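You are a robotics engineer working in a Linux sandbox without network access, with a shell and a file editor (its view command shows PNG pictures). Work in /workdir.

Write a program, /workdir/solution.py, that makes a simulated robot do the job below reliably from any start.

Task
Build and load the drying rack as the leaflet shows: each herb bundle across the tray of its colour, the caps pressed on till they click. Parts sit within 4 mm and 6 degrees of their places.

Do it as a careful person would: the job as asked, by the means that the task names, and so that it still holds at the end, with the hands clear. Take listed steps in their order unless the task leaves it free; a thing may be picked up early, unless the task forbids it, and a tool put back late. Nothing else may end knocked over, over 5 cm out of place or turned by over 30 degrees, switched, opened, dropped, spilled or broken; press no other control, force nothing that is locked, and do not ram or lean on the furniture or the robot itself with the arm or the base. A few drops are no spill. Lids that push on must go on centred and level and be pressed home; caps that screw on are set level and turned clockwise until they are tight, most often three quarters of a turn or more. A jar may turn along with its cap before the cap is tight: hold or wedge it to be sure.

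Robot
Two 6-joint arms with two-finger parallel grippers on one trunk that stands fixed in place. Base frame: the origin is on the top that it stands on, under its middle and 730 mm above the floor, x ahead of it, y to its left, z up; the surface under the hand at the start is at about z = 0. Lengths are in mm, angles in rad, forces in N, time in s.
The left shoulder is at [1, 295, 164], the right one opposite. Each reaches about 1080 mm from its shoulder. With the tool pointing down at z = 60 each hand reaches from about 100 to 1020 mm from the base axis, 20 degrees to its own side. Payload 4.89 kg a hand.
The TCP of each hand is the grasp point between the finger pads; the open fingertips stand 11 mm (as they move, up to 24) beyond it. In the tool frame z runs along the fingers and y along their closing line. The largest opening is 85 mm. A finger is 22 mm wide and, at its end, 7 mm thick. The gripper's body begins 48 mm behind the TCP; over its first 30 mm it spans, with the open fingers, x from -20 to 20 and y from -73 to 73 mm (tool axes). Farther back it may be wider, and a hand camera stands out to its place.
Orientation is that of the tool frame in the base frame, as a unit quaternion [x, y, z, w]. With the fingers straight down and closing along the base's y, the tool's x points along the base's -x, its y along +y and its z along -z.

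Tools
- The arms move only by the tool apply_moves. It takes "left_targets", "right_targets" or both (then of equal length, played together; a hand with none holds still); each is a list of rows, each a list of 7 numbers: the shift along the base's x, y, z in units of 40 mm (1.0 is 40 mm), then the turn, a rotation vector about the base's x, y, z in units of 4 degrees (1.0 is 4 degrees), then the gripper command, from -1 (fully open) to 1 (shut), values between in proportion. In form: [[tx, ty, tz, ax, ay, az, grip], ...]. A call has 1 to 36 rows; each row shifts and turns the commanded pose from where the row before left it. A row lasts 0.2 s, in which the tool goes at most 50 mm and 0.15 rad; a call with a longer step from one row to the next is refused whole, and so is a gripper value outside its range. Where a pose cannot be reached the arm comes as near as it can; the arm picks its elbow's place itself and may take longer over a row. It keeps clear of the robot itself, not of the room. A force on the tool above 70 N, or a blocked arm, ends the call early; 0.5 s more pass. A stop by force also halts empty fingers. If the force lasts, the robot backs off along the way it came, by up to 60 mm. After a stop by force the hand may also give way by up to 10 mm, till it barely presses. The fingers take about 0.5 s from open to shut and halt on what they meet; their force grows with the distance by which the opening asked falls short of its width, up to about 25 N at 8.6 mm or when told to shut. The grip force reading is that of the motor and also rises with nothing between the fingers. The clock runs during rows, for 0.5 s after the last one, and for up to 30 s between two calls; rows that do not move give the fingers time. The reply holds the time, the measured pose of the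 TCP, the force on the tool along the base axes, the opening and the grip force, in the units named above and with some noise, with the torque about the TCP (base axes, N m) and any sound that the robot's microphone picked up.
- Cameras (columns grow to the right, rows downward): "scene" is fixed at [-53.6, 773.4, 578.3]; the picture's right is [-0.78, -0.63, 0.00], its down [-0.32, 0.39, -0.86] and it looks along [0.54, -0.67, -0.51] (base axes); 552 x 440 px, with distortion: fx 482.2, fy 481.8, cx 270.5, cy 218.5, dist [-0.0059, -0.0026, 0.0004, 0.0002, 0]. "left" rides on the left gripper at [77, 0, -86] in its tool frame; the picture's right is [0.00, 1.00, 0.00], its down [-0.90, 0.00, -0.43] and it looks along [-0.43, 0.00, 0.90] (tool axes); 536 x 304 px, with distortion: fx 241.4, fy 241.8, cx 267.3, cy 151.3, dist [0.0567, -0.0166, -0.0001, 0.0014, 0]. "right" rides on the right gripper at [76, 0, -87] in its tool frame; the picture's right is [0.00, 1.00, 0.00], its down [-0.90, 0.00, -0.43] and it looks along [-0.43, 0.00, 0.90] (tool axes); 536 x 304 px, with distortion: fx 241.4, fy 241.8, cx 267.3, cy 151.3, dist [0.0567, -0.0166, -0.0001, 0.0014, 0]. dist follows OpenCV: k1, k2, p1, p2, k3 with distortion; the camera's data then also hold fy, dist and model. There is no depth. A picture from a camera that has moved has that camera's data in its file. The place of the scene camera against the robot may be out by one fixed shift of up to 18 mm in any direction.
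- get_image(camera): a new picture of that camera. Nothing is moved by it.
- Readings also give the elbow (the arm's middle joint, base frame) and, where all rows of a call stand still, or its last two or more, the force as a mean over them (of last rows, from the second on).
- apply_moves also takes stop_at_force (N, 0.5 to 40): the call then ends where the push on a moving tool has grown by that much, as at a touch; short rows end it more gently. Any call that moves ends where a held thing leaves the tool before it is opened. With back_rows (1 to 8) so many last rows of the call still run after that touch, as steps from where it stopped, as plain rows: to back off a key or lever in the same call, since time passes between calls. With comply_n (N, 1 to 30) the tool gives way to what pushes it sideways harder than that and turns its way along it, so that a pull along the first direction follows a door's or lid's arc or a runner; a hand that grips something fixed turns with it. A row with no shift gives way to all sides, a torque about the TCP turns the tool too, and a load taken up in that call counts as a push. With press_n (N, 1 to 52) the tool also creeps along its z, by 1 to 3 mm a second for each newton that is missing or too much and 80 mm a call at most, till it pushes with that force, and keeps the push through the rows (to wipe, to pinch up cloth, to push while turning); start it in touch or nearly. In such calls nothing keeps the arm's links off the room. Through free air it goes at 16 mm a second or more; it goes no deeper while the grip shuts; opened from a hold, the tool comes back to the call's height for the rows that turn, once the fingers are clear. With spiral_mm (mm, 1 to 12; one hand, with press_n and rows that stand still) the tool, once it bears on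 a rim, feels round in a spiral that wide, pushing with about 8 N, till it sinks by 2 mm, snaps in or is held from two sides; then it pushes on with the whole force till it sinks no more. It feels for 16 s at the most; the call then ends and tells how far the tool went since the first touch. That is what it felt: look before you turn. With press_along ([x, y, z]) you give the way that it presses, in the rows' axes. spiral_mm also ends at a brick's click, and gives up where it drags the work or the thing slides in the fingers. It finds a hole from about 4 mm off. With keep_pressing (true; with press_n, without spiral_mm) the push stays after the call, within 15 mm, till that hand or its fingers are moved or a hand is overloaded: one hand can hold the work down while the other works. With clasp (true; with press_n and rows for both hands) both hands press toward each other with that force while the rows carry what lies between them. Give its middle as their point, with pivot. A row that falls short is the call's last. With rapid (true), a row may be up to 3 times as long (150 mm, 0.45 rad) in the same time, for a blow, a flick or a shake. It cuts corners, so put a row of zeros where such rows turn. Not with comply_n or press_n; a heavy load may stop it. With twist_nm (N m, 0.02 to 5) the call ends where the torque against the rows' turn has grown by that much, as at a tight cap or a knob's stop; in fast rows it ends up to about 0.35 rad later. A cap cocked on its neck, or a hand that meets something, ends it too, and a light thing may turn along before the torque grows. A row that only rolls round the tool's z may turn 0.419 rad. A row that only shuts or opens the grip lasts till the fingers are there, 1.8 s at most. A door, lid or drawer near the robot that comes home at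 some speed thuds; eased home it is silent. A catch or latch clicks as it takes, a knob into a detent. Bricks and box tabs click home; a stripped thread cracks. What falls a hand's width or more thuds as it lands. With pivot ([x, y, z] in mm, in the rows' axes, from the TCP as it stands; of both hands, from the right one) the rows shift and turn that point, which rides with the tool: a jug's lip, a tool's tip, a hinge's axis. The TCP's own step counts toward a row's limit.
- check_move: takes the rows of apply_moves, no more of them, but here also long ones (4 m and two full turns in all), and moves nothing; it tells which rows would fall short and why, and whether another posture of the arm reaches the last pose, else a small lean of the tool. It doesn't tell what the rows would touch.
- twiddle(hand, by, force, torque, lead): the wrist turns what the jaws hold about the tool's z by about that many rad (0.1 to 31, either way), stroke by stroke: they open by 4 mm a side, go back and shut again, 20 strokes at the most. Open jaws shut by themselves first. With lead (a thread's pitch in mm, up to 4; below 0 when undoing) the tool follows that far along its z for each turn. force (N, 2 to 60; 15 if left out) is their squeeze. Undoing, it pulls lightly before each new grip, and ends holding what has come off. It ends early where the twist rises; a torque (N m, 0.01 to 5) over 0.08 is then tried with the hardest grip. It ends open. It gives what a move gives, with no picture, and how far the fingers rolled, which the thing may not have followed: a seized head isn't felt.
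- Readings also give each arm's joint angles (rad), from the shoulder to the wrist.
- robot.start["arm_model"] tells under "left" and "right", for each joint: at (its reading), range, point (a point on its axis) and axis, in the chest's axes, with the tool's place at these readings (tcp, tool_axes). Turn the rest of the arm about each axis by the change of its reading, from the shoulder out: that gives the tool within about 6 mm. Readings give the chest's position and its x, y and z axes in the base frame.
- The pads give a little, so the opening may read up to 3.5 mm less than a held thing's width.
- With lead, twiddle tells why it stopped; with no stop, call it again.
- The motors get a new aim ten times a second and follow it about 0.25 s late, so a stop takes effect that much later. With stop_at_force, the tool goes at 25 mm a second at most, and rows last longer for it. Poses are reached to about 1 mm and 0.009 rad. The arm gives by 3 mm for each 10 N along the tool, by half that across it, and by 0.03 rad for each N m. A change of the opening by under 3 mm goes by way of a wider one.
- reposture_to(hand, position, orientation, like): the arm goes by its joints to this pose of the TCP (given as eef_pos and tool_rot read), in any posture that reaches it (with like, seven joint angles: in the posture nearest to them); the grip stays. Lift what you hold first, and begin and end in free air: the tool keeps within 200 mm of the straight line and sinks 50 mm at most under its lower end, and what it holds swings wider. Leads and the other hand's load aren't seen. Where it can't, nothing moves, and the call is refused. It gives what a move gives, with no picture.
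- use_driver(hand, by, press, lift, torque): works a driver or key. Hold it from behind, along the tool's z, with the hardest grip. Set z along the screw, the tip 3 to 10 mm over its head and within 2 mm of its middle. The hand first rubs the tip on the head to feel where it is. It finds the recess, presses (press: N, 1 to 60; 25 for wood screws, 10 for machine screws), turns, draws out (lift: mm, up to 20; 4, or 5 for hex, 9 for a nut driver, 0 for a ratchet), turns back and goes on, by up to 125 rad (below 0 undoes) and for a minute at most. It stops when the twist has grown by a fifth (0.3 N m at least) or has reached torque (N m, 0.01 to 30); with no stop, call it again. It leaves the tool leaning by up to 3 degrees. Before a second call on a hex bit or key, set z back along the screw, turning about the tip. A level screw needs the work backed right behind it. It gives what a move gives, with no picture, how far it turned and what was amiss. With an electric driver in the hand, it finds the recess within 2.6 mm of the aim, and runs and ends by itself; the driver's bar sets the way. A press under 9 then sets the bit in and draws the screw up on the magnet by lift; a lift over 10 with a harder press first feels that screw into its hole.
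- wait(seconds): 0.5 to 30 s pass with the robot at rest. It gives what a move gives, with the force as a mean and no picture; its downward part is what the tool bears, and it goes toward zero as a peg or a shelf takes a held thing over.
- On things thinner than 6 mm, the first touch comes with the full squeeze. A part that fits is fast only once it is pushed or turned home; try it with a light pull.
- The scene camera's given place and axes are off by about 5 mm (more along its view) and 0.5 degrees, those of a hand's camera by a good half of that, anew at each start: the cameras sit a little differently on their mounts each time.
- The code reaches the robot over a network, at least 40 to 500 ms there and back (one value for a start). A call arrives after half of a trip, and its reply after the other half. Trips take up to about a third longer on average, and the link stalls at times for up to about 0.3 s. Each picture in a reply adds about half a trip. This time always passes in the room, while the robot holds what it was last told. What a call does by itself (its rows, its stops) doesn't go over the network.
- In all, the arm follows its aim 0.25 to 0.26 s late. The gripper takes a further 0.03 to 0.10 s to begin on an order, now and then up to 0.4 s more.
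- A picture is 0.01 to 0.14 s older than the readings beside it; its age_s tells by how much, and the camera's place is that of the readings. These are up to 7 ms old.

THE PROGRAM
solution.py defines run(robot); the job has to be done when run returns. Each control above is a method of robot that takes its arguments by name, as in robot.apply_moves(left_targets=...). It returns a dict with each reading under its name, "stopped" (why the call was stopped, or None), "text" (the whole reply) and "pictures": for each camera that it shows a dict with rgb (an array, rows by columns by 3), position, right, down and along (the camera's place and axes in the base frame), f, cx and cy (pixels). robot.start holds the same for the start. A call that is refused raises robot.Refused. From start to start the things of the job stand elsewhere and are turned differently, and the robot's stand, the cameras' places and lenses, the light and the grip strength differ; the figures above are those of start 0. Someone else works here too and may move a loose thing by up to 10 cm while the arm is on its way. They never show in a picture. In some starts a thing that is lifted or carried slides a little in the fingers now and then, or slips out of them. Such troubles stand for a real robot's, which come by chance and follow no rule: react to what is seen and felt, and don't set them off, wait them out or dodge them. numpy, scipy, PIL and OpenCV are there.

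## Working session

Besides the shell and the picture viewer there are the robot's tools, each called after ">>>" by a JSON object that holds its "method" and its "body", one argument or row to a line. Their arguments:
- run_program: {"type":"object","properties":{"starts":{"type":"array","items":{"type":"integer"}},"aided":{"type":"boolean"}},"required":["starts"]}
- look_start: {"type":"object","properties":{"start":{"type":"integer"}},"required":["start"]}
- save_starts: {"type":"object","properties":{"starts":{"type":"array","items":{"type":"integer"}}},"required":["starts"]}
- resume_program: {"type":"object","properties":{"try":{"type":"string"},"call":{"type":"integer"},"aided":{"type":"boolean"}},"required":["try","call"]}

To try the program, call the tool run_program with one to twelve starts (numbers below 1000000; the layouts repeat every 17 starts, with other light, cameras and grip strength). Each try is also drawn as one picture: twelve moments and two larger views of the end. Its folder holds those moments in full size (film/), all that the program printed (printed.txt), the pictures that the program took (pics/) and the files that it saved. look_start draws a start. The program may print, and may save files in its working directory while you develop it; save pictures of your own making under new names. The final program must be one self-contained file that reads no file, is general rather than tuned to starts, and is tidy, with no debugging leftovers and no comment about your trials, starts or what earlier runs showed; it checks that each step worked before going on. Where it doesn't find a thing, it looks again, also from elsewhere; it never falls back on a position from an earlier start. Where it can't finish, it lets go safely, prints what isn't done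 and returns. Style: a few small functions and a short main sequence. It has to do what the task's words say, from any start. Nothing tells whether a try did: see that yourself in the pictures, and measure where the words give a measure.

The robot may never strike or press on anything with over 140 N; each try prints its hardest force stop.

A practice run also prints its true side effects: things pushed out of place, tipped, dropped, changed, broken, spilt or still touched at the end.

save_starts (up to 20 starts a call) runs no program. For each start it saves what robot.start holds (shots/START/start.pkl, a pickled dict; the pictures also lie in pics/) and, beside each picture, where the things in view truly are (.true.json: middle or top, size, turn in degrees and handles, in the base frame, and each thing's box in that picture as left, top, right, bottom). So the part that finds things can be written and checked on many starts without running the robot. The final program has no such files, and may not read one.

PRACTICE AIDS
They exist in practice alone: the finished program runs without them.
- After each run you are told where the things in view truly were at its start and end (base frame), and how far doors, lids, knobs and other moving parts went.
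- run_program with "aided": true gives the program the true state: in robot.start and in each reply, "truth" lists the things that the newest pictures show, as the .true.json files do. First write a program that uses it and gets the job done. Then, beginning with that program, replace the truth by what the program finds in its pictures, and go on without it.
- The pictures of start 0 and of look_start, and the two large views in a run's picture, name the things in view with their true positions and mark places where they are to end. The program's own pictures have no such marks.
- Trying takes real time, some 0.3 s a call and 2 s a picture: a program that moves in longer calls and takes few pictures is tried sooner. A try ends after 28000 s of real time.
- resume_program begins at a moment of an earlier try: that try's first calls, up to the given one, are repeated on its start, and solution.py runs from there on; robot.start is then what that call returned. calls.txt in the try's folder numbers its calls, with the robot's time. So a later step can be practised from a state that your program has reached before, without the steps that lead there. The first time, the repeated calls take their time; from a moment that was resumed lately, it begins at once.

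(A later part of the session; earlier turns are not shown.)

```bash
cd /workdir/runs; head -75 018_start16/log.txt | cut -c1-200
```

```text
[0 0s] STATE 0_outer
[30 48s]   find green tray 8 OK [0.84, 1.0] 0.25 [ 241.3 -220.9    0.    26.2] err [ 0.3  0.1 -0. ] yaw 0.2 tilt 0/0 
[30 48s]   find yellow tray 8 OK [0.84, 1.0] 0.42 [279.8 202.2   0.  -93.1] err [-0.2  0.2  0. ] yaw -0.1 tilt 0/0 
[30 48s]   find red tray 8 OK [0.75, 1.0] 0.23 [ 204.5 -437.2    0.    73.5] err [ 1.5 -0.2 -0. ] yaw -0.5 tilt 0/0 
[30 48s]   find purple tray 8 OK [0.81, 1.0] 0.21 [208.7   1.7   0.  -79.7] err [ 0.7  0.7 -0. ] yaw 0.3 tilt 0/0 
[30 48s]   find mint bundle 8 OK [0.97, 1.0] 0.21 [ 479.1 -368.7    0.    91.6] err [ 0.1 -0.7  0. ] yaw 0.6 tilt 0/0 
[30 48s]   find chamomile bundle 8 OK [0.81, 1.0] 0.21 [ 461.5 -228.2    0.   106.1] err [ 0.5 -0.2  0. ] yaw 0.1 tilt 0/0 
[30 48s]   find rose bundle 8 OK [0.7, 1.0] 0.21 [ 382.  -239.9    0.    95.1] err [0.  0.1 0. ] yaw 0.1 tilt 0/0 
[30 48s]   find lavender bundle 8 OK [0.76, 1.0] 0.21 [ 385.4 -454.5    0.   -71. ] err [1.4 1.5 0. ] yaw 1.0 tilt 0/0 
[30 48s]   find foot 8 OK [0.8, 1.0] 0.6 [427.9 -24.1   0.   90.9] err [ 0.9 -0.1 -0. ] yaw -0.1 tilt 0/0 
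[30 48s]   find top rail 8 OK [0.88, 1.0] 0.86 [346.5 373.3   0.  132.2] err [ 0.5  0.3 -0. ] yaw 0.2 tilt 0/0 
[30 48s]   find top rail 8 OK [0.86, 1.0] 0.78 [514.7 349.    0.  -30.1] err [ 0.7 -0.  -0. ] yaw -0.1 tilt 0/0 
[30 48s]   find holder 8 OK [0.81, 0.9] 0.5 [438.5 155.1   0.   -0.1]  
[30 48s]   find cap 8 OK [0.84, 1.0] 0.68 [ 557.2 -488.5    0.    90. ] err [ 149.2 -112.5    0. ] yaw 1.0 tilt 0/0 
[30 48s]   find cap 8 OK [0.84, 1.0] 0.7 [ 652.  -336.8    0.     7. ] err [244.   39.2   0. ] yaw -82.0 tilt 0/0 
[30 48s]   find cap 8 OK [0.76, 1.0] 0.73 [ 408.9 -375.7    0.    91. ] err [ 0.9  0.3 -0. ] yaw 2.0 tilt 0/0 
[30 48s]   find cap 8 OK [0.62, 1.0] 0.69 [ 311.4 -444.6    0.   179.6] err [ 0.4 -0.6 -0. ] yaw -73.4 tilt 0/0 
[59 130s] survey [array([ 2.4, -1.5,  0.8, -0.2, -0. , -0.1]), array([ 4.6, -0.8, -3.7, -0.1, -0.4,  0.1])] [427.9 -23.8   0.   90.8   0.    0. ] err [ 0.9  0.2 -0. ] yaw -0.2 tilt 0/0
[59 130s] STATE 59_place_foot
[62 135s]   find foot 1 OK [0.92, 0.97] 0.63 [428.2 -24.3   0.   90.9] err [ 1.2 -0.3 -0. ] yaw -0.1 tilt 0/0 d001_find
[70 148s]   grasp foot right [ -85.7    0.    50.5   90.     0.  -180. ] w 19.0
[78 164s]   find foot 1 OK [0.94, 0.96] 0.62 [404.3 -22.4   0.  167.1] err [ 0.3 -0.4  0. ] yaw 0.1 tilt 0/0 d002_find
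[78 164s] STATE 78_clear_round_rack
[78 164s] STATE 78_mount_ladderside
[83 184s]   find ladder side 1 OK  0.71 [437.8 123.7   6.   89.3] err [-0.2  0.7 -0.5] yaw -0.7 tilt 0/0 d003_find
[88 193s]   grasp ladder side left [  0.    0.  206.5 -90.    0.  180. ] w 10.2
[94 202s]   rack 0.77 [ 0.6 -0.  -0.1] err [-0.3 -0.2  0. ] yaw -0.0 tilt 0/0 
[94 202s]   load 0.83 [-0.3 -1.6  0.  -0.   0.1 -0.4] err [ 0.2  0.2 -0.9] yaw 0.5 tilt 0/0 w 9.7 d004_load
[96 205s]   touch 3 True [-72.8  -1.   31.3  -0.5   0.2  -0.2] [-1.   1.   1.1] 9.7
[99 209s]   touch 3 True [-73.    0.   31.3  -0.5   0.2  -0.2] [-0.5 -0.1  0.8] 9.7
[105 217s]   touch 3 True [-71.3  -0.8  29.5  -0.4   0.2  -0.2] [-0.8 -0.5 -0.3] 9.7
[108 220s]   touch 3 True [-70.7   0.3  31.3  -0.7  -0.2  -0.1] [0.7 0.3 0.2] 9.5
[114 228s]   touch 3 True [-71.3  -0.3  29.3  -0.4  -0.2   0. ] [-0.3  0.  -1. ] 9.9
[118 233s]   touch 3 True [-69.6  -0.3  31.4  -0.4  -0.2   0. ] [0.5 0.2 0.5] 9.6
[122 237s]   rack 0.77 [ 0.  -0.1  0.1] err [-0.3 -0.1  0. ] yaw 0.1 tilt 0/0 
[122 237s]   load 0.84 [ 0.4  0.7 -0.1  0.  -0.   0.1] err [-0.9 -0.3 -1.1] yaw -0.3 tilt 0/0 w 9.6 d005_load
[127 245s]   touch 3 True [-71.4   1.5   5.5  -0.3  -0.2   0.2] [ 0.  -0.4 -0.2] 10.0
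[128 246s]   touch 6 True [-71.1   1.2   5.4  -0.3  -0.2   0. ] [ 1.1 -0.1  0.4] 10.0
[130 250s] STATE 130_mount_ladderside
[134 255s]   find ladder side 1 OK  0.67 [437.6 187.3   6.   90.2] err [-0.4  0.3 -0.5] yaw 0.2 tilt 0/0 d006_find
[140 265s]   grasp ladder side left [  0.    0.  206.5 -90.    0.  180. ] w 9.9
[146 274s]   rack 0.67 [ 0.5  0.1 -0.3] err [-0.8 -0.1  0. ] yaw -0.2 tilt 0/0 
[146 274s]   load 0.77 [-0.1 -0.5 -0.6 -0.   0.  -0. ] err [0.1 0.2 0.1] yaw -0.4 tilt 0/0 w 9.5 d007_load
[151 281s]   touch 3 True [69.3  1.3 31.8 -0.8  0.2  0.1] [ 0.6 -0.1 -0.4] 9.5
[157 289s]   touch 3 True [71.   1.1 30.2 -0.6 -0.   0.2] [ 0.1 -0.6  0.7] 9.9
[161 294s]   touch 3 True [70.5 -0.4 30.2 -0.7  0.2  0.2] [ 0.1 -0.4  0.4] 9.9
[165 299s]   touch 3 True [70.5  1.5 30.2 -0.6  0.1  0.1] [-0.4 -0.1  1. ] 9.9
[168 303s]   touch 3 True [70.4  0.3 29.9 -0.5  0.1  0.1] [-0.3  0.7 -0.1] 9.9
[172 308s]   touch 3 True [71.   0.5 31.4 -0.8  0.2  0.2] [0.  0.2 0.5] 9.9
[175 310s]   rack 0.67 [0.2 0.3 0.1] err [-1.1 -0.4  0. ] yaw -0.1 tilt 0/0 
[175 310s]   load 0.77 [ 0.9  0.3 -0.   0.  -0.2  0. ] err [-0.4 -0.  -0.1] yaw 0.1 tilt 0/0 w 9.7 d008_load
[179 316s]   touch 3 True [71.4  2.1 31.3 -0.8 -0.   0.2] [0.5 0.2 0. ] 9.7
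[183 321s]   touch 3 True [70.6  0.  30.1 -0.6 -0.   0.2] [0.5 0.1 0. ] 9.7
[186 325s]   touch 3 True [72.2  1.4 31.9 -0.7 -0.   0.2] [-0.1  0.3  0.3] 9.7
[192 332s]   touch 3 True [70.1  0.9 30.2 -0.7 -0.1  0.1] [-0.4 -0.9 -0.6] 9.8
[198 340s]   touch 3 True [71.3 -0.2 31.7 -0.7 -0.   0.2] [0.  0.3 0.8] 9.8
[201 344s]   touch 3 True [71.5  1.1 31.4 -0.7 -0.1  0.1] [-0.2 -0.9  0.2] 9.8
[204 346s]   rack 0.68 [-0.1 -0.1 -0.1] err [-0.9 -0.3  0. ] yaw -0.3 tilt 0/0 
[204 346s]   load 0.76 [ 0.1 -0.  -1.5 -0.1 -0.1 -0.2] err [ 0.2 -0.8 -2.3] yaw -0.0 tilt 0/0 w 9.8 d009_load
[206 350s]   touch 3 True [70.5 -0.1 28.7 -0.6 -0.2 -0. ] [-0.3 -0.3  0.1] 10.1
[212 357s]   touch 3 True [72.   0.7 30.  -0.6  0.2 -0.2] [0.2 0.2 0.7] 9.6
[217 364s]   touch 3 True [69.5  0.9 30.2 -0.6  0.2 -0.2] [0.2 0.1 0.1] 9.6
[223 371s]   touch 3 True [70.4 -3.  30.2 -0.6  0.2 -0.2] [ 0.6 -0.2 -0.1] 9.6
[226 375s]   touch 3 True [72.   1.9 30.1 -0.6  0.2 -0.2] [ 0.1 -0.2 -0.4] 9.6
[232 382s]   touch 3 True [67.1  0.3 30.1 -0.6  0.2 -0.2] [0.  0.4 0.7] 9.6
[236 386s]   rack 0.68 [-0.  -0.1  0. ] err [-0.9 -0.2  0. ] yaw -0.2 tilt 0/0 
[236 386s]   load 0.76 [-0.5  0.1  1.  -0.   0.1  0.2] err [ 0.2 -0.5 -0.9] yaw 0.1 tilt 0/0 w 9.6 d010_load
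[240 392s]   touch 3 True [72.7  0.3 31.3 -0.7 -0.2  0.1] [ 0.5 -0.5  0.8] 9.6
[246 400s]   touch 3 True [72.2  2.5 31.1 -0.7 -0.2  0.2] [0.1 0.3 0.8] 9.6
[249 403s]   touch 3 True [69.7 -1.7 31.2 -0.7 -0.2  0.2] [-0.5 -0.6  0.3] 9.6
[255 411s]   touch 3 True [73.6  1.3 31.  -0.7 -0.2  0.1] [-0.5 -0.4  0.6] 9.6
[261 418s]   touch 3 True [70.7  0.6 29.5 -0.7 -0.2  0.2] [ 0.   0.1 -1. ] 9.9
[264 422s]   touch 3 True [71.8 -1.3 30.8 -0.7 -0.2  0.1] [-0.1  0.2  0.2] 9.9
[269 427s]   rack 0.68 [ 0.3  0.1 -0. ] err [-1.2 -0.3  0. ] yaw -0.3 tilt 0/0 
[269 427s]   load 0.76 [-0.1 -0.8 -0.   0.   0.1 -0.2] err [-0.8  0.2 -0.3] yaw 0.1 tilt 0/0 w 9.9 d011_load
```

```bash
cd /workdir/runs; grep -v "touch" 018_start14/log.txt | head -60 | cut -c1-200; echo; grep -v "touch " 018_start12/log.txt | sed -n '20,70p' | cut -c1-260
```

```text
[0 0s] STATE 0_outer
[30 41s]   find green tray 8 OK [0.78, 1.0] 0.26 [ 215.4 -274.8    0.     9. ] err [ 0.4 -0.8  0. ] yaw -0.0 tilt 0/0 
[30 41s]   find yellow tray 8 OK [0.71, 1.0] 0.24 [192.7 226.5   0.  136.3] err [-0.3  0.5  0. ] yaw 0.3 tilt 0/0 
[30 41s]   find red tray 8 OK [0.77, 1.0] 0.31 [ 234.3 -516.7    0.   127. ] err [ 0.3 -0.7 -0. ] yaw -0.0 tilt 0/0 
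[30 41s]   find purple tray 8 OK [0.87, 1.0] 0.3 [ 199.3 -126.1   -0.     1.4] err [ 0.3 -1.1  0. ] yaw 0.4 tilt 0/0 
[30 41s]   find mint bundle 8 OK [0.92, 1.0] 0.3 [ 592.1 -359.     0.    -8.3]  
[30 41s]   find chamomile bundle 8 OK [0.82, 1.0] 0.3 [ 498.2 -314.5    0.    94. ] err [-0.8  1.5  0. ] yaw 1.0 tilt 0/0 
[30 41s]   find rose bundle 8 OK [0.72, 1.0] 0.3 [ 379.  -223.     0.    68.6] err [-0. -0.  0.] yaw 0.6 tilt 0/0 
[30 41s]   find lavender bundle 8 OK [0.74, 1.0] 0.3 [ 483.4 -436.5    0.     0.2] err [ 0.4 -0.5  0. ] yaw 0.2 tilt 0/0 
[30 41s]   find foot 8 OK [0.82, 1.0] 0.59 [406.4 -63.8   0.  173.4] err [ 0.4 -0.8 -0. ] yaw 0.4 tilt 0/0 
[30 41s]   find top rail 8 OK [0.92, 1.0] 0.55 [326.9 320.2   0.  -86.3] err [-0.1 -0.8 -0. ] yaw -0.3 tilt 0/0 
[30 41s]   find top rail 8 OK [0.9, 1.0] 0.62 [558.3 333.9   0.   86.4] err [-0.7 -0.1 -0. ] yaw -0.6 tilt 0/0 
[30 41s]   find holder 8 OK [0.76, 0.89] 0.42 [437.9 103.7   0.   -0.6]  
[30 41s]   find cap 8 OK [0.93, 1.0] 0.84 [ 503.1 -503.7    0.   166.1] err [  56.1 -303.7    0. ] yaw 18.1 tilt 0/0 
[30 41s]   find cap 8 OK [0.81, 1.0] 0.82 [ 595.9 -479.5    0.  -134. ] err [ 148.9 -279.5    0. ] yaw 78.0 tilt 0/0 
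[30 41s]   find cap 8 OK [0.76, 1.0] 0.8 [ 447.6 -200.8    0.  -157.4] err [ 0.6 -0.8 -0. ] yaw 54.6 tilt 0/0 
[30 41s]   find cap 8 OK [0.76, 1.0] 0.64 [ 437.2   34.4    0.  -154.5] err [ 0.2 -0.6 -0. ] yaw -51.5 tilt 0/0 
[58 108s] survey [array([ 0.3,  0.6, -2.8,  0.1,  0.1,  0. ]), array([-1.4,  4.7,  5.1,  0.4,  0.2, -0. ])] [406.3 -63.2   0.  173.2   0.    0. ] err [ 0.3 -0.2 -0. ] yaw 0.2 tilt 0/0
[58 108s] STATE 58_place_foot
[58 108s] STATE 58_clear_round_rack
[61 123s]   find cap 1 NO [0.13, 0.33] 0.6 [ 437.2   34.4    0.  -154.5] err [ 0.2 -0.6 -0. ] yaw -51.5 tilt 0/0 d001_find
[61 123s] PRINT Trying again: the cap is not where it was
[88 162s]   rack 0.64 [-0.1  0.7  0.2] err [ 0.3 -0.9 -0. ] yaw 0.4 tilt 0/0 d002_rack
[88 162s]   find cap 8 NO  0.56  
[102 191s]   find cap 4 NO  0.22  
[130 230s]   find cap 8 OK [0.58, 0.54] 0.55 [667.2 316.2   0.   80.2] err [230.2 281.2  -0. ] yaw 3.2 tilt 0/0 
[130 230s] STATE 130_mount_ladderside
[133 240s]   find ladder side 1 OK  0.5 [437.9  73.    6.   90. ] err [-0.1 -0.  -0.5] yaw -0.0 tilt 0/0 d003_find
[140 250s]   grasp ladder side left [  0.    0.  206.5 -90.    0.  180. ] w 9.9
[145 256s]   rack 0.49 [-0.7 -1.7 -0. ] err [ 1.2  0.7 -0. ] yaw 0.3 tilt 0/0 
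[145 256s]   load 0.66 [ 0.4 -0.4 -0.  -0.1 -0.1 -0.3] err [ 0.   0.6 -1.2] yaw 0.1 tilt 0/0 w 9.7 d004_load
[150 264s] STATE 150_mount_ladderside
[154 269s]   find ladder side 1 OK  0.43 [437.8 137.1   6.   89.8] err [-0.2  0.1 -0.5] yaw -0.2 tilt 0/0 d005_find
[161 278s]   grasp ladder side left [  0.    0.  206.5 -90.    0.  180. ] w 9.8
[166 285s]   rack 0.49 [ 1.7 -0.5 -0.3] err [-0.5  1.3  0. ] yaw 0.0 tilt 0/0 
[166 285s]   load 0.61 [-0.1 -0.8 -0.3 -0.1  0.  -0.3] err [ 0.   0.2 -0.3] yaw 0.1 tilt 0/0 w 9.6 d006_load
[171 293s] STATE 171_clear_round_rack
[171 293s] STATE 171_mount_toprail
[175 306s]   find top rail 1 OK [0.94, 1.0] 0.63 [326.7 321.5   0.  -86.5] err [-0.3  0.5 -0. ] yaw -0.5 tilt 0/0 d007_find
[182 315s]   grasp top rail left [  0.   0.  26. 180.   0. 180.] w 20.1
[187 324s]   rack 0.46 [-0.3  0.8  0.2] err [-0.3 -0.5  0. ] yaw 0.3 tilt 0/0 
[187 324s]   load 0.66 [ 0.4  0.3 -1.9 -0.  -0.8  0. ] err [ 0.3  0.7 -2.5] yaw -0.1 tilt 1/0 w 20.1 d008_load
[200 342s]   pressed top rail []
[200 342s] STATE 200_mount_toprail
[204 350s]   find top rail 1 OK [0.95, 1.0] 0.62 [558.3 334.1   0.   86.6] err [-0.7  0.1 -0. ] yaw -0.4 tilt 0/0 d009_find
[209 357s]   grasp top rail left [  0.   0.  26. 180.   0. 180.] w 20.2
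[215 371s]   rack 0.5 [-0.  -0.4 -0.7] err [-0.2  0.9  0. ] yaw -0.5 tilt 0/0 
[215 371s]   load 0.65 [ 1.5 -0.  -1.  -0.  -1.  -0. ] err [-0.5  0.2 -1.2] yaw -0.5 tilt 1/1 w 20.2 d010_load
[220 379s] STATE 220_clear_round_rack
[220 379s] STATE 220_mount_cap
[226 401s]   find cap 1 OK [0.8, 0.71] 0.69 [ 503.3 -503.7    0.   166.3] err [ 0.3 -0.7  0. ] yaw -34.7 tilt 0/0 d011_find
[231 408s]   grasp cap right [  0.    0.   27.5 180.    0.  180. ] w 17.9
[239 427s]   rack 0.71 [-1.   1.7  0.8] err [ 0.5 -1.   0. ] yaw 0.3 tilt 0/0 
[239 427s]   load 0.58 [ 0.1  0.   0.2 -0.   0.1  0. ] err [ 0.4 -0.1 -0.9] yaw -33.7 tilt 0/1 w 17.9 d012_load
[242 431s]    reply: heard: snap
[244 434s] STATE 244_mount_cap
[249 445s]   find cap 1 OK [0.92, 0.75] 0.67 [ 596.4 -479.2    0.  -134.1] err [ 0.4 -0.2  0. ] yaw 77.9 tilt 0/0 d013_find
[256 454s]   grasp cap right [  0.    0.   27.5 -60.    0.  180. ] w 17.5
[261 463s]   rack 0.7 [ 0.6 -0.7 -0.2] err [-0.  -0.2  0. ] yaw 0.1 tilt 0/0 
[261 463s]   load 0.66 [ 0.4 -0.7 -0.   0.  -0.2 -0.4] err [-142.3   15.4   24.1] yaw 26.8 tilt 0/0 w 17.5 d014_load

[59 125s] STATE 59_clear_round_rack
[59 125s] STATE 59_mount_ladderside
[64 145s]   find ladder side 1 OK  0.6 [437.5 172.9   6.   90.2] err [-0.5 -0.1 -0.5] yaw 0.2 tilt 0/0 d001_find
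[73 158s]   grasp ladder side left [  0.    0.  206.5 -90.    0.  180. ] w 9.9
[79 164s]   rack 0.64 [-1.1 -1.  -0. ] err [ 0.1  0.4 -0. ] yaw -0.4 tilt 0/0 
[79 164s]   load 0.71 [ 0.1 -1.2 -1.5  0.1 -0.  -0.5] err [-1.4  0.6 -0.9] yaw 0.3 tilt 0/0 w 9.9 d002_load
[87 177s] STATE 87_mount_ladderside
[91 185s]   find ladder side 1 OK  0.67 [438.5 237.2   6.   89.9] err [ 0.5  0.2 -0.5] yaw -0.1 tilt 0/0 d003_find
[100 198s]   grasp ladder side left [   0.     0.   206.5   90.     0.  -180. ] w 10.1
[106 209s]   rack 0.61 [0.4 0.2 0.4] err [ 0.2 -0.1 -0. ] yaw 0.1 tilt 0/0 
[106 209s]   load 0.74 [ 0.6  2.1 -1.2 -0.1 -0.1  0.7] err [ 1.2  0.3 -1.6] yaw 0.3 tilt 0/0 w 9.5 d004_load
[111 218s] STATE 111_clear_round_rack
[111 218s] STATE 111_mount_toprail
[115 231s]   find top rail 1 OK [0.96, 0.81] 0.52 [598.5 316.5   0.   17.5] err [-0.5  0.5  0. ] yaw -0.5 tilt 0/0 d005_find
[122 242s]   grasp top rail left [ 40.   0.  25. 180.   0. 180.] w 19.9
[134 259s]   find top rail 1 OK [0.97, 1.0] 0.68 [470.6 431.8   0.  -52.3] err [ 0.6 -0.2 -0. ] yaw -0.3 tilt 0/0 d006_find
[143 272s]   grasp top rail left [  0.   0.  26. 180.   0. 180.] w 19.8
[149 282s]   rack 0.56 [ 0.   0.5 -0.4] err [ 0.7 -0.2 -0. ] yaw -0.3 tilt 0/0 
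[149 282s]   load 0.76 [-1.7 -0.   0.2  0.   0.8 -0. ] err [ 0.2  0.  -0.6] yaw -0.1 tilt 0/0 w 19.8 d007_load
[155 292s] STATE 155_mount_toprail
[159 300s]   find top rail 1 OK [0.96, 1.0] 0.67 [575.8 492.2   0.    7.1] err [-0.2  0.2  0. ] yaw 0.1 tilt 0/0 d008_find
[168 313s]   grasp top rail left [  0.   0.  26. 180.   0. 180.] w 19.9
[174 323s]   rack 0.63 [-0.2 -0.4  0.2] err [ 0.3  0.1 -0. ] yaw -0.1 tilt 0/0 
[174 323s]   load 0.8 [ 0.5 -0.1 -0.6  0.3  0.2 -0. ] err [-0.2  0.5 -1.2] yaw 0.4 tilt 0/0 w 19.9 d009_load
[179 332s] STATE 179_clear_round_rack
[179 332s] STATE 179_mount_cap
[184 349s]   find cap 1 OK [0.81, 0.75] 0.78 [ 371.5 -192.2    0.    52.3] err [-43.5 -59.2  -0. ] yaw 6.3 tilt 0/0 d010_find
[192 361s]   grasp cap right [   0.     0.    27.5 -150.     0.  -180. ] w 17.6
[197 369s]   rack 0.74 [ 0.9  0.6 -0.1] err [ 0.8 -0.9  0. ] yaw -0.3 tilt 0/0 
[197 369s]   load 0.7 [-0.3 -0.3  0.3 -0.   0.7 -0.4] err [ 27.6 225.4 249.8] yaw 7.4 tilt 1/0 w 17.6 d011_load
[202 376s]    reply: heard: snap
[204 380s] STATE 204_mount_cap
[208 386s]   find cap 1 OK [0.81, 0.75] 0.77 [ 415.6 -132.9   -0.  -178.5] err [0.6 0.1 0. ] yaw -44.5 tilt 0/0 d012_find
[215 397s]   grasp cap right [  0.    0.   27.5  60.    0.  180. ] w 17.7
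[223 407s]   rack 0.77 [-0.3  0.2 -0.1] err [ 1.  -0.6  0. ] yaw -0.4 tilt 0/0 
[223 407s]   load 0.68 [ 0.2  0.7  0.5 -0.  -0.5  0.9] err [ 0.2 -0.5 -0.4] yaw -44.8 tilt 1/0 w 17.7 d013_load
[226 412s]    reply: heard: snap
[228 416s] STATE 228_mount_cap
[232 422s]   find cap 1 OK [0.81, 0.75] 0.79 [ 511.7 -235.1    0.   124.2] err [ 0.7 -0.1 -0. ] yaw 17.2 tilt 0/0 d014_find
[240 434s]   grasp cap right [  0.    0.   27.5 120.    0.  180. ] w 18.3
[245 443s]   rack 0.73 [-0.1 -0.5 -0.1] err [ 0.5 -0.5  0. ] yaw -0.5 tilt 0/0 
[245 443s]   load 0.65 [-0.1  0.   1.3  0.   0.5  0.9] err [-0.2  0.3  0.5] yaw 16.1 tilt 1/0 w 18.3 d015_load
[249 449s]    reply: heard: snap
[251 452s] STATE 251_mount_cap
[255 462s]   find cap 1 NO [0.31, 0.79] 0.86 [ 120.8 -143.8    0.    50.9] err [ 1.8 -0.8  0. ] yaw 34.9 tilt 0/0 d016_find
[255 462s] PRINT Trying again: the cap is not where it was
[284 514s]   rack 0.67 [ 0.3 -0.2  0.4] err [ 0.3 -0.8  0. ] yaw -0.1 tilt 0/0 d017_rack
[284 514s]   find cap 8 NO  0.58  
[290 524s]   find cap 2 NO  0.32  
[294 534s]    reply: the right forearm leant on something, up to 33 N | stopped in row 9 (right hand): the arm was blocked; the commanded pose is now the measured one
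[294 534s] PRINT Trying again: the right arm did not get through: stopped in row 9 (right hand): the arm was blocked; the commanded pose is now the measured one
```

```bash
cd /workdir/runs; python3 - <<'E'
import cv2,numpy as np
a=[cv2.imread(f) for f in ['018_start14/d001_find.jpg','018_start12/d016_find.jpg','018_start6/d030_find.jpg','018_start16/d007_load.jpg']]
cv2.imwrite('/tmp/v.jpg',np.vstack([np.hstack(a[:2]),np.hstack(a[2:])]))
E
grep -v "touch " 018_start12/log.txt | sed -n '70,100p' | cut -c1-260;  grep -v "touch " 018_start16/log.txt | sed -n '44,150p' | grep -v " rack \| load " | cut -c1-200
```

```text
[294 534s] PRINT Trying again: the right arm did not get through: stopped in row 9 (right hand): the arm was blocked; the commanded pose is now the measured one
[296 537s]    reply: the right forearm leant on something, up to 4 N
[320 572s]   rack 0.67 [ 0.  0. -0.] err [ 0.3 -0.8  0. ] yaw -0.1 tilt 0/0 d018_rack
[320 572s]   find cap 8 NO  0.55  
[326 582s]   find cap 2 NO  0.37  
[330 592s]    reply: the right forearm leant on something, up to 31 N | stopped in row 9 (right hand): the arm was blocked; the commanded pose is now the measured one
[330 592s] PRINT Trying again: the right arm did not get through: stopped in row 9 (right hand): the arm was blocked; the commanded pose is now the measured one
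[356 630s]   rack 0.67 [-0.  -0.   0.1] err [ 0.3 -0.8  0. ] yaw -0.1 tilt 0/0 d019_rack
[356 630s]   find cap 8 NO  0.48  
[362 641s]   find cap 2 NO  0.34  
[366 651s]    reply: the right forearm leant on something, up to 26 N | stopped in row 8 (right hand): the arm was blocked; the commanded pose is now the measured one
[366 651s] PRINT Trying again: the right arm did not get through: stopped in row 8 (right hand): the arm was blocked; the commanded pose is now the measured one
[392 689s]   rack 0.66 [ 0. -0. -0.] err [ 0.3 -0.8  0. ] yaw -0.1 tilt 0/0 d020_rack
[392 689s]   find cap 8 NO  0.58  
[398 699s]   find cap 2 NO  0.37  
[402 709s]    reply: the right forearm leant on something, up to 32 N | stopped in row 9 (right hand): the arm was blocked; the commanded pose is now the measured one
[402 709s] PRINT Trying again: the right arm did not get through: stopped in row 9 (right hand): the arm was blocked; the commanded pose is now the measured one
[404 712s]    reply: the right forearm leant on something, up to 9 N
[428 747s]   rack 0.67 [-0.1 -0.  -0.1] err [ 0.3 -0.7  0. ] yaw -0.2 tilt 0/0 d021_rack
[428 747s]   find cap 8 NO  0.47  
[434 758s]   find cap 2 OK [0.75, 0.58] 0.62 [ 353.8 -581.1    0.    25.3] err [ 234.8 -438.1    0. ] yaw 9.3 tilt 0/0 
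[439 774s]   find cap 1 NO [-0.09, 0.83] 0.13 [ 353.8 -581.1    0.    25.3] err [ 234.8 -438.1    0. ] yaw 9.3 tilt 0/0 d022_find
[439 774s] PRINT Not finished, because the cap is not where it was. Not in place: green tray, yellow tray, red tray, purple tray, mint bundle, chamomile bundle, rose bundle, lavender bundle, cap, sign.
[442 783s] real time 1088.2443385124207
[323 495s] PRINT Trying again: the ladder side does not go in
[423 658s]   FALLEN ladder side True [438.  187.4   5.4 -89.9   0.1   0.1] err [-0.2  0.2 -1.1] yaw 0.1 tilt 0/0 agree 0.69 []
[426 668s]   find ladder side 1 OK  0.72 [439.1 187.3   5.4 -90.1] err [ 0.9  0.1 -1.1] yaw -0.1 tilt 0/0 d018_find
[432 678s]   grasp ladder side left [  0.    0.  206.5 -90.    0.  180. ] w 9.7
[602 894s] PRINT Trying again: the ladder side does not go in
[700 1047s]   FALLEN ladder side True [437.  188.   15.7  90.1  -1.5   5.5] err [-0.1 -0.  -0.3] yaw 0.1 tilt 6/6 agree 0.69 [('ladder side', [448.0, 185.0, 130.0], 6)]
[703 1056s]   find ladder side 1 OK  0.75 [436.8 187.8  15.7  89.8] err [-0.3 -0.3 -0.3] yaw -0.2 tilt 6/6 d030_find
[711 1069s]   grasp ladder side left [  0.    0.  206.5 -90.    0.  180. ] w 10.3
[777 1156s] STATE 777_clear_round_rack
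[777 1156s] STATE 777_mount_toprail
[782 1174s]   find top rail 1 OK [0.92, 1.0] 0.92 [346.1 373.5   0.  132.2] err [ 0.1  0.5 -0. ] yaw 0.2 tilt 0/0 d034_find
[788 1184s]   grasp top rail left [  0.   0.  26. 180.   0. 180.] w 20.2
[803 1215s] STATE 803_mount_toprail
[807 1224s]   find top rail 1 OK [0.95, 1.0] 0.8 [514.3 348.7   0.  -30.3] err [ 0.3 -0.3 -0. ] yaw -0.3 tilt 0/0 d036_find
[816 1238s]   grasp top rail left [  0.   0.  26. 180.   0. 180.] w 20.1
[826 1256s] STATE 826_clear_round_rack
[826 1256s] STATE 826_mount_cap
[832 1277s]   find cap 1 OK [0.71, 0.71] 0.54 [ 556.5 -488.6    0.    90. ] err [ 148.5 -112.6    0. ] yaw 1.0 tilt 0/0 d038_find
[838 1286s]   grasp cap right [  0.    0.   27.5 -90.    0.  180. ] w 17.5
[848 1310s]    reply: heard: snap
[850 1314s] STATE 850_mount_cap
[855 1325s]   find cap 1 OK [0.95, 0.75] 0.59 [ 652.3 -337.3    0.     6.9] err [244.3  38.7   0. ] yaw -82.1 tilt 0/0 d040_find
[863 1338s]   grasp cap right [  0.    0.   27.5 150.    0.  180. ] w 18.0
[874 1356s]    reply: heard: snap
[876 1359s] STATE 876_mount_cap
[880 1370s]   find cap 1 OK [0.55, 0.71] 0.59 [ 407.7 -376.3    0.    91. ] err [-0.3 -0.3 -0. ] yaw 2.0 tilt 0/0 d042_find
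[886 1380s]   grasp cap right [  0.    0.   27.5 -90.    0.  180. ] w 18.1
[897 1405s]    reply: heard: snap
[899 1408s] STATE 899_mount_cap
[904 1425s]   find cap 1 OK [0.27, 0.71] 0.63 [ 310.5 -445.     0.   179.7] err [-0.5 -1.  -0. ] yaw -73.3 tilt 0/0 d044_find
[914 1440s] PRINT Trying again: the fingers did not get the cap
[944 1492s]   find cap 8 NO [-0.02, 1.0] 0.19 [ 310.5 -445.     0.   179.7] err [19.5 89.  -0. ] yaw 83.7 tilt 0/0 
[944 1492s]   find cap 8 OK [0.56, 1.0] 0.7 [ 291.9 -534.     0.    18.9] err [ 0.9 -0.  -0. ] yaw -77.1 tilt 0/0 
[950 1512s]   find cap 1 OK [0.51, 0.75] 0.58 [ 290.9 -534.6    0.    18.7] err [-0.1 -0.6  0. ] yaw -77.3 tilt 0/0 d046_find
[956 1522s]   grasp cap right [  0.    0.   27.5 -30.    0.  180. ] w 17.6
[971 1553s]    reply: heard: snap
[973 1556s] STATE 973_load_tray_green
[977 1564s]   find mint bundle 1 OK [0.96, 1.0] 0.6 [ 479.2 -370.1    0.    91.5] err [ 0.2 -2.1  0. ] yaw 0.5 tilt 0/0 d048_find
[983 1575s]   grasp mint bundle right [  0.    0.   26.5 180.    0.  180. ] w 32.2
[987 1581s]   find green tray 1 OK [0.56, 0.74] 0.26 [ 242.3 -220.5    0.    26.4] err [ 1.3  0.5 -0. ] yaw 0.4 tilt 0/0 d049_find
[1003 1603s]   find green tray 1 OK [0.8, 0.96] 0.36 [ 249.  -216.8    0.    26.2] err [-0.   0.2  0. ] yaw 0.2 tilt 0/0 d050_find
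[1003 1603s]   find mint bundle 1 OK [0.95, 1.0] 0.36 [ 243.1 -208.4    4.    26.4] err [-0.9 -0.4  0. ] yaw 0.4 tilt 0/0 d051_find
[1011 1625s]   find green tray 1 OK [0.85, 0.93] 0.32 [ 248.5 -215.9    0.    26.4] err [-0.5  1.1  0. ] yaw 0.4 tilt 0/0 d053_find
[1018 1636s]   grasp green tray right [  -0.   -57.3   26.5  -90.    18.  -180. ] w 15.8
[1039 1686s]   grasp green tray right [  -0.   -61.3   27.9  -90.    26.  -180. ] w 15.9
[1047 1696s] STATE 1047_load_tray_yellow
[1052 1711s]   find yellow tray 1 OK [0.82, 0.84] 0.4 [280.1 202.1   0.  -93.2] err [0.1 0.1 0. ] yaw -0.2 tilt 0/0 d056_find
[1060 1724s]   grasp yellow tray left [  0.   55.   29.5  -0.    0.  180. ] w 6.0
[1075 1754s]   find chamomile bundle 1 OK [0.74, 1.0] 0.4 [ 461.5 -229.4    0.   108.1] err [ 0.5 -1.4  0. ] yaw 2.1 tilt 0/0 d057_find
[1085 1769s]   grasp chamomile bundle left [ -6.1   0.   28.5 180.   15.  180. ] w 32.3
[1090 1781s]   find yellow tray 1 OK [0.81, 0.86] 0.39 [ 456.5  423.7    0.  -160.6] err [-0.5 -0.3  0. ] yaw -0.6 tilt 0/0 d058_find
[1107 1805s]   find yellow tray 1 OK [0.6, 0.97] 0.55 [ 463.6  426.     0.  -160.2] err [0.6 0.  0. ] yaw -0.2 tilt 0/0 d059_find
[1107 1805s]   find chamomile bundle 1 OK [0.74, 1.0] 0.55 [465.1 417.8   4.   23.6] err [-1.9  1.8 -0. ] yaw 2.6 tilt 0/0 d060_find
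[1110 1808s]   find chamomile bundle 1 OK [0.74, 1.0] 0.55 [466.7 418.2   4.   22.5] err [-0.3  2.2  0. ] yaw 1.5 tilt 0/0 d061_find
[1118 1822s] PRINT Trying again: the fingers did not get the chamomile bundle
[1152 1881s]   find chamomile bundle 1 OK [0.71, 1.0] 0.22 [464.8 424.9   4.   23.1] err [-0.2  1.9  0. ] yaw 1.1 tilt 0/0 d063_find
[1161 1896s] PRINT Trying again: the fingers did not get the chamomile bundle
[1250 2032s]   FALLEN chamomile bundle True [464.2 421.2   4.   24.2   0.    0. ] err [-1.8 -1.8 -0. ] yaw -0.8 tilt 0/0 agree 0.22 []
[1253 2040s]   find chamomile bundle 1 OK [0.71, 1.0] 0.21 [465.7 424.3   4.   25.4] err [-0.3  1.3  0. ] yaw 0.4 tilt 0/0 d069_find
[1262 2055s] PRINT Trying again: the fingers did not get the chamomile bundle
[1296 2114s]   find chamomile bundle 1 OK [0.64, 1.0] 0.21 [465.9 424.9   4.   26.2] err [-0.1  0.9  0. ] yaw 1.2 tilt 0/0 d071_find
[1304 2126s]   grasp chamomile bundle left [  0.    0.   26.5 180.    0.  180. ] w 31.8
[1308 2130s]   find yellow tray 1 OK [0.5, 0.79] 0.4 [ 462.4  432.     0.  -159.5] err [0.4 0.  0. ] yaw -0.5 tilt 0/0 d072_find
[1322 2149s]   find yellow tray 1 OK [0.65, 0.97] 0.56 [ 462.7  432.5    0.  -159.1] err [0.7 0.5 0. ] yaw -0.1 tilt 0/0 d073_find
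[1322 2149s]   find chamomile bundle 1 OK [0.71, 1.0] 0.56 [461.9 421.6   4.   22.4] err [-1.1  0.6  0. ] yaw 2.4 tilt 0/0 d074_find
```

View /tmp/v.jpg

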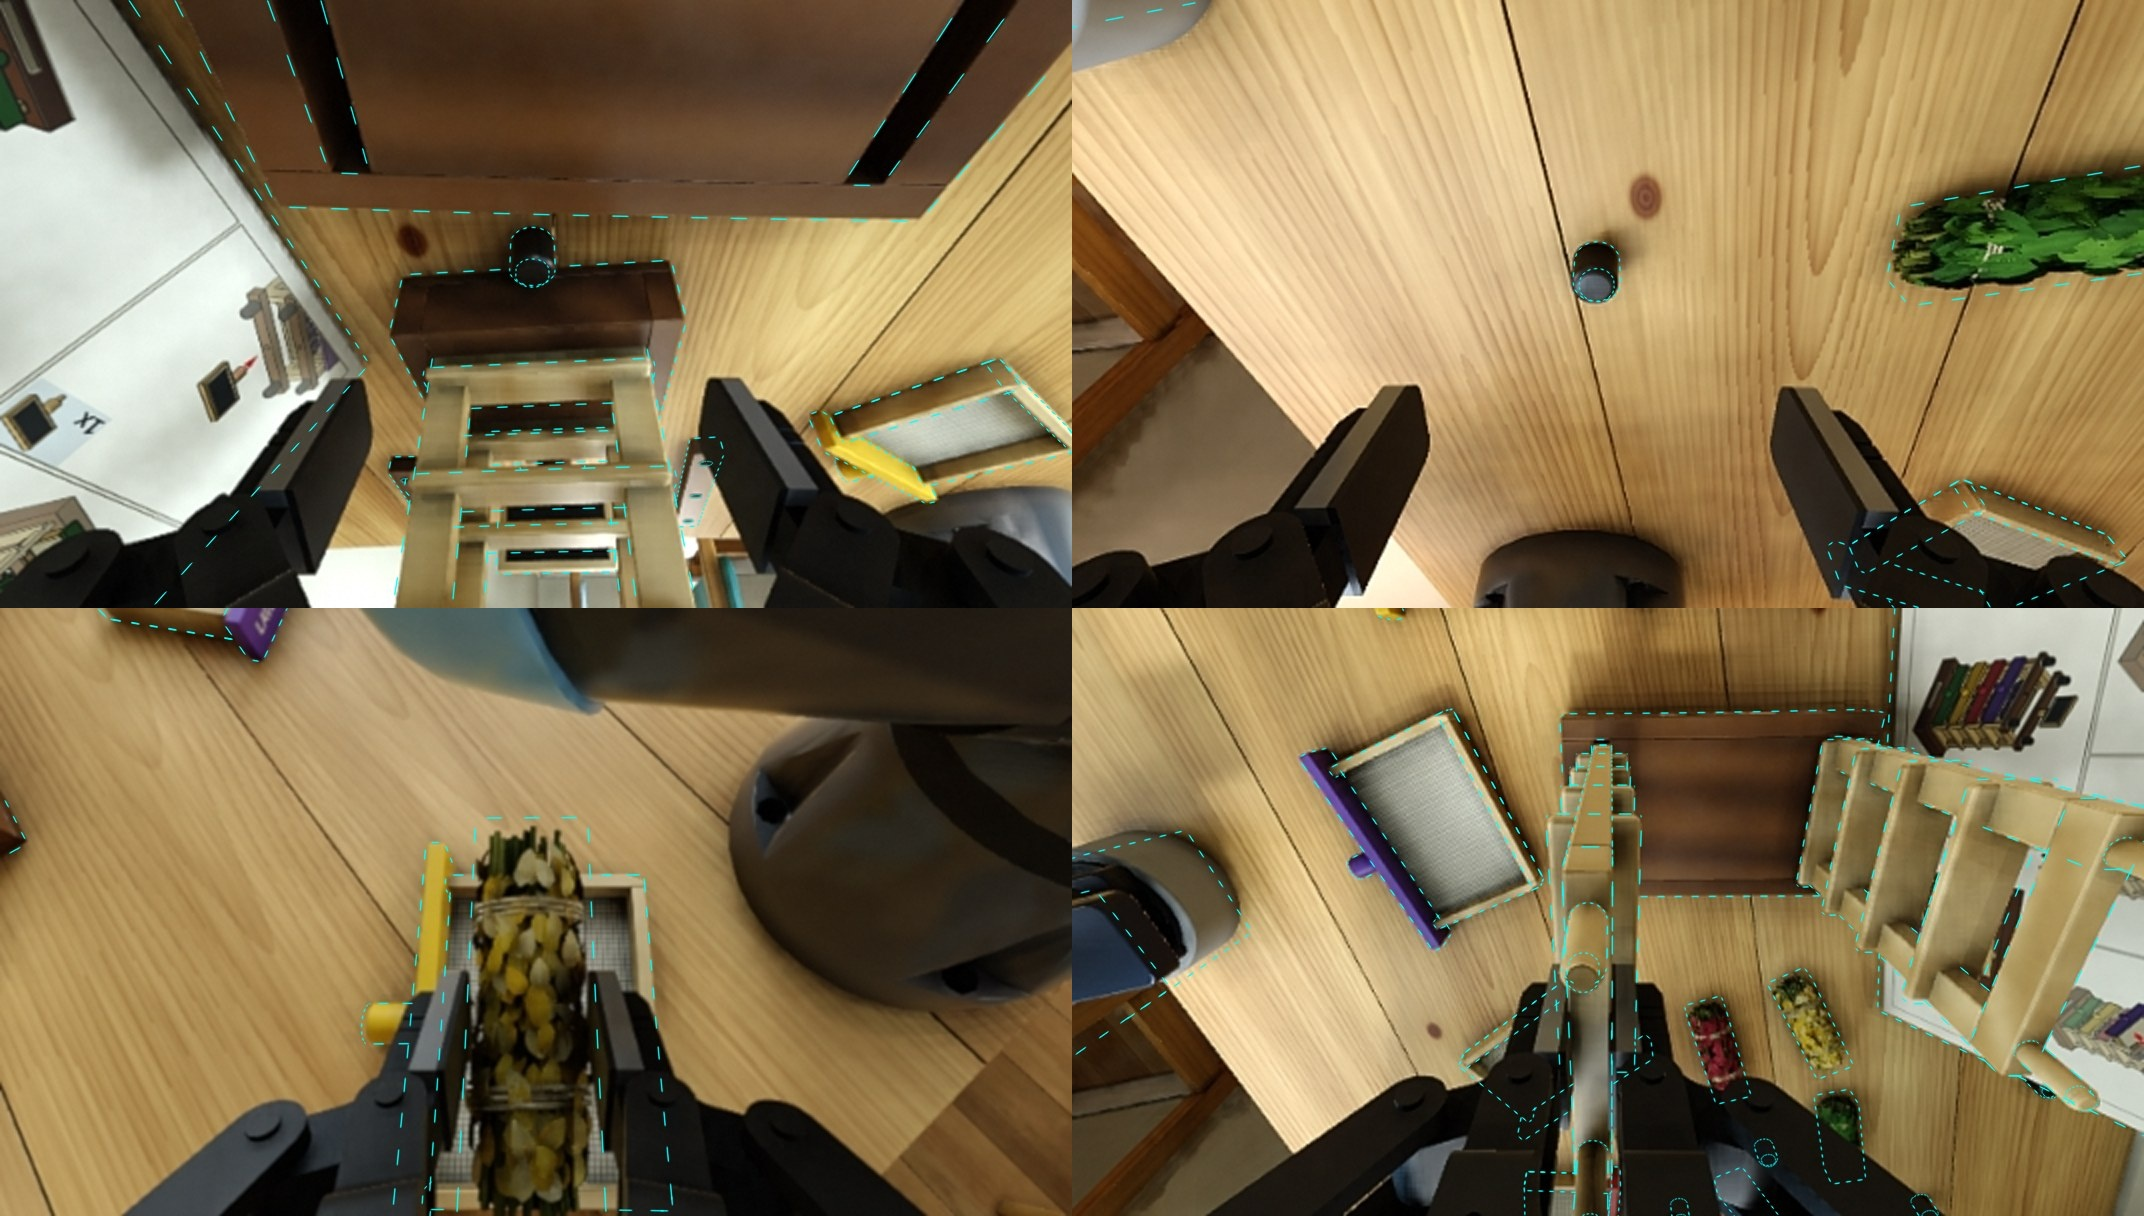

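```bash
cd /workdir/runs; awk -F'[][ ]' '$2>=1085 && $2<=1165' 018_start16/log.txt | cut -c1-200; echo ...;  awk -F'[][ ]' '$2>=1400' 018_start16/log.txt | grep -v rack | head -50 | cut -c1-200; grep -n "^29[0-6]\b" 018_start12/calls.txt | cut -c1-600 | head; head -3 018_start12/calls.txt | cut -c1-300; ls 018_start12 | grep -v "^d0\|state" | head
```

```text
[1085 1769s]   grasp chamomile bundle left [ -6.1   0.   28.5 180.   15.  180. ] w 32.3
[1090 1781s]   find yellow tray 1 OK [0.81, 0.86] 0.39 [ 456.5  423.7    0.  -160.6] err [-0.5 -0.3  0. ] yaw -0.6 tilt 0/0 d058_find
[1095 1790s]   touch 3 True [  45.1 -439.6    4.1 -146.7   -0.1    0.3] [-0.7  0.2  0.1] 32.2
[1097 1792s]   touch 4 False [  34.8 -447.2    4.4 -146.1   -0.1    0.3] [-1.  -0.3  1.1] 32.2
[1101 1797s]   touch 3 True [  41.9 -442.7    4.  -145.1   -0.1    0.3] [-0.6  0.2  0.9] 32.2
[1107 1805s]   find yellow tray 1 OK [0.6, 0.97] 0.55 [ 463.6  426.     0.  -160.2] err [0.6 0.  0. ] yaw -0.2 tilt 0/0 d059_find
[1107 1805s]   find chamomile bundle 1 OK [0.74, 1.0] 0.55 [465.1 417.8   4.   23.6] err [-1.9  1.8 -0. ] yaw 2.6 tilt 0/0 d060_find
[1110 1808s]   find chamomile bundle 1 OK [0.74, 1.0] 0.55 [466.7 418.2   4.   22.5] err [-0.3  2.2  0. ] yaw 1.5 tilt 0/0 d061_find
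[1118 1822s] PRINT Trying again: the fingers did not get the chamomile bundle
[1148 1870s]   rack 0.68 [ 0.  -0.9 -0.1] err [ 0.4 -0.1  0. ] yaw -0.4 tilt 0/0 d062_rack
[1152 1881s]   find chamomile bundle 1 OK [0.71, 1.0] 0.22 [464.8 424.9   4.   23.1] err [-0.2  1.9  0. ] yaw 1.1 tilt 0/0 d063_find
[1161 1896s] PRINT Trying again: the fingers did not get the chamomile bundle
...
[1402 2294s]   find red tray 1 OK [0.57, 0.75] 0.25 [ 516.1 -414.4    0.   170.8] err [ 1.1 -0.4  0. ] yaw -0.2 tilt 0/0 d081_find
[1404 2299s]   touch 3 True [-202.2  362.7    3.4    4.7    0.2    0.1] [0.4 0.1 0.5] 31.7
[1406 2302s]   touch 4 False [-191.   363.2    5.5    4.7    0.8    0.1] [-0.4  0.2 -0.7] 31.7
[1408 2304s]   touch 3 True [-198.9  362.3    3.8    4.7    1.2    0.1] [0.6 0.  1.1] 31.7
[1414 2311s]   find red tray 1 OK [0.87, 0.96] 0.35 [ 514.4 -414.2    0.   170.7] err [ 0.4 -0.2  0. ] yaw -0.3 tilt 0/0 d082_find
[1414 2311s]   find rose bundle 1 OK [0.68, 1.0] 0.35 [ 511.2 -424.2    4.   174.2] err [-0.8 -1.2 -0. ] yaw 2.2 tilt 0/0 d083_find
[1417 2315s]   find rose bundle 1 OK [0.66, 1.0] 0.35 [ 512.  -423.5    4.   172.3] err [ 0.  -0.5  0. ] yaw 0.3 tilt 0/0 d084_find
[1423 2325s]   grasp rose bundle right [  0.    0.   26.5  -0.    0.  180. ] w 32.2
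[1427 2329s]   find red tray 1 OK [0.57, 0.75] 0.24 [ 515.  -414.3    0.   171. ] err [ 1.  -0.3  0. ] yaw -0.0 tilt 0/0 d085_find
[1431 2337s]   touch 3 True [-201.4  364.5    3.6    4.7    0.1    0.1] [0.2 0.1 1. ] 32.2
[1433 2340s]   touch 4 False [-188.7  366.     5.3    4.7    0.1    0.1] [ 0.2 -0.2  0. ] 32.2
[1436 2343s]   touch 3 False [-196.9  365.     3.9    5.6    0.4    0.1] [ 0.2  0.2 -0.3] 32.2
[1442 2350s]   find red tray 1 OK [0.86, 0.96] 0.33 [ 512.7 -413.8    0.   170.8] err [ 1.7 -0.8  0. ] yaw -0.2 tilt 0/0 d086_find
[1442 2350s]   find rose bundle 1 OK [0.71, 1.0] 0.33 [ 507.5 -426.4    4.   175.1] err [-1.5 -1.4  0. ] yaw 3.1 tilt 0/0 d087_find
[1445 2353s]   find rose bundle 1 OK [0.66, 1.0] 0.33 [ 509.3 -425.7    4.   172.4] err [ 0.3 -0.7 -0. ] yaw 0.4 tilt 0/0 d088_find
[1454 2368s] PRINT Trying again: the fingers did not get the rose bundle
[1487 2425s]   find rose bundle 1 OK [0.7, 1.0] 0.21 [ 509.7 -426.7    4.   172.9] err [ 0.7 -0.7  0. ] yaw 0.9 tilt 0/0 d090_find
[1495 2437s]   grasp rose bundle right [  0.    0.   26.5  -0.    0.  180. ] w 31.9
[1499 2441s]   find red tray 1 OK [0.57, 0.79] 0.24 [ 512.4 -414.     0.   170.9] err [ 1.4 -1.   0. ] yaw -0.1 tilt 0/0 d091_find
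[1502 2448s]   touch 3 True [-197.   363.     4.1    4.2    0.1   -0. ] [ 0.2 -0.2  0.8] 31.9
[1504 2450s]   touch 4 False [-184.8  364.2    5.8    4.2    0.1   -0. ] [ 0.2  0.  -0.5] 31.9
[1509 2456s]   touch 3 False [-194.2  362.3    5.9    4.2    0.1   -0. ] [-0.3 -0.2 -0.5] 31.9
[1515 2464s]   find red tray 1 OK [0.88, 0.96] 0.37 [ 510.4 -413.2    0.   170.8] err [ 1.4 -0.2  0. ] yaw -0.2 tilt 0/0 d092_find
[1515 2464s]   find rose bundle 1 OK [0.54, 1.0] 0.37 [ 507.  -425.7    4.   177.3] err [-1.  -2.7  0. ] yaw 6.3 tilt 0/0 d093_find
[1518 2467s]   find rose bundle 1 OK [0.69, 1.0] 0.37 [ 509.  -423.3    4.   171.8] err [ 1.  -0.3  0. ] yaw 0.8 tilt 0/0 d094_find
[1529 2484s] PRINT Trying again: the fingers did not get the rose bundle
[1618 2625s]   FALLEN rose bundle True [ 508.8 -428.     4.   171.3    0.     0. ] err [ 0.8 -1.   0. ] yaw 0.3 tilt 0/0 agree 0.37 []
[1621 2631s]   find rose bundle 1 OK [0.72, 0.92] 0.21 [ 509.4 -428.     4.   172.2] err [ 1.4 -1.  -0. ] yaw 1.2 tilt 0/0 d100_find
[1630 2646s] PRINT Trying again: the fingers did not get the rose bundle
[1663 2703s]   find rose bundle 1 OK [0.73, 0.96] 0.22 [ 510.1 -425.2    4.   172.3] err [ 1.1 -0.2  0. ] yaw 0.3 tilt 0/0 d102_find
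[1670 2715s]   grasp rose bundle right [  0.    0.   26.5  -0.    0.  180. ] w 32.0
[1674 2719s]   find red tray 1 OK [0.58, 0.79] 0.24 [ 510.8 -413.9    0.   171. ] err [ 1.8 -0.9  0. ] yaw 0.0 tilt 0/0 d103_find
[1677 2725s]   touch 3 True [-195.6  364.9    4.2    4.     0.1    0.1] [0.2 0.2 0.2] 32.0
[1679 2728s]   touch 4 False [-182.2  365.3    5.9    4.     0.1    0.1] [ 0.1 -0.3  0.2] 32.0
[1682 2731s]   touch 3 False [-190.4  364.5    5.1    4.     0.1    0.1] [-0.9  0.3 -0.4] 32.0
[1688 2738s]   find red tray 1 OK [0.89, 0.96] 0.36 [ 508.4 -413.8    0.   170.4] err [ 1.4 -0.8  0. ] yaw 0.4 tilt 0/0 d104_find
[1688 2738s]   find rose bundle 1 OK [0.66, 1.0] 0.36 [ 503.9 -425.2    4.   174.4] err [-1.1 -1.2  0. ] yaw 4.4 tilt 0/0 d105_find
[1691 2742s]   find rose bundle 1 OK [0.67, 1.0] 0.36 [ 505.7 -424.4    4.   172.2] err [ 0.7 -0.4 -0. ] yaw 2.2 tilt 0/0 d106_find
[1698 2753s]   grasp rose bundle right [ -6.1   0.   28.5  -0.  -15.  180. ] w 32.0
[1702 2757s]   find red tray 1 OK [0.72, 0.64] 0.32 [ 508.  -413.6    0.   170.8] err [ 1.  -0.6  0. ] yaw 0.8 tilt 0/0 d107_find
[1706 2764s]   touch 3 True [-192.2  365.8    4.3    3.6    0.1   -0. ] [-0.3  0.2 -0.2] 32.0
[1708 2767s]   touch 4 False [-178.6  366.3    6.     3.6    0.1    0.1] [ 0.5 -1.   0.7] 32.0
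[1711 2771s]   touch 3 False [-187.6  365.6    4.4    3.6    0.    -0. ] [ 1.  -0.3  0.2] 32.0
[1717 2777s]   find red tray 1 OK [0.82, 0.96] 0.35 [ 503.1 -413.4    0.   170. ] err [ 1.1 -0.4  0. ] yaw -0.0 tilt 0/0 d108_find
[1717 2777s]   find rose bundle 1 OK [0.62, 1.0] 0.35 [ 499.4 -425.9    4.   175.3] err [-0.6 -1.9  0. ] yaw 5.3 tilt 0/0 d109_find
[1720 2781s]   find rose bundle 1 OK [0.68, 1.0] 0.35 [ 501.2 -424.3    4.   171.1] err [ 1.2 -0.3 -0. ] yaw 1.1 tilt 0/0 d110_find
[1731 2798s] PRINT Trying again: the fingers did not get the rose bundle
[1819 2934s]   FALLEN rose bundle True [ 503.8 -418.1    4.    -8.6    0.     0. ] err [ 1.8 -1.1  0. ] yaw 0.4 tilt 0/0 agree 0.35 []
[1822 2940s]   find rose bundle 1 OK [0.69, 1.0] 0.21 [ 503.2 -417.8    4.    -7.5] err [ 1.2 -0.8  0. ] yaw 1.5 tilt 0/0 d116_find
[1831 2955s] PRINT Trying again: the fingers did not get the rose bundle
290:290 524.0 s get_image
291:291 524.7 s check_move
292:292 531.4 s apply_moves
293:293 531.6 s check_move
294:294 534.1 s apply_moves
295:295 534.3 s check_move
296:296 537.0 s apply_moves
1 2.3 s apply_moves
2 3.8 s apply_moves
3 4.0 s check_move
calls.txt
film
film.png
log.txt
pics
printed.txt
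solution.py
```

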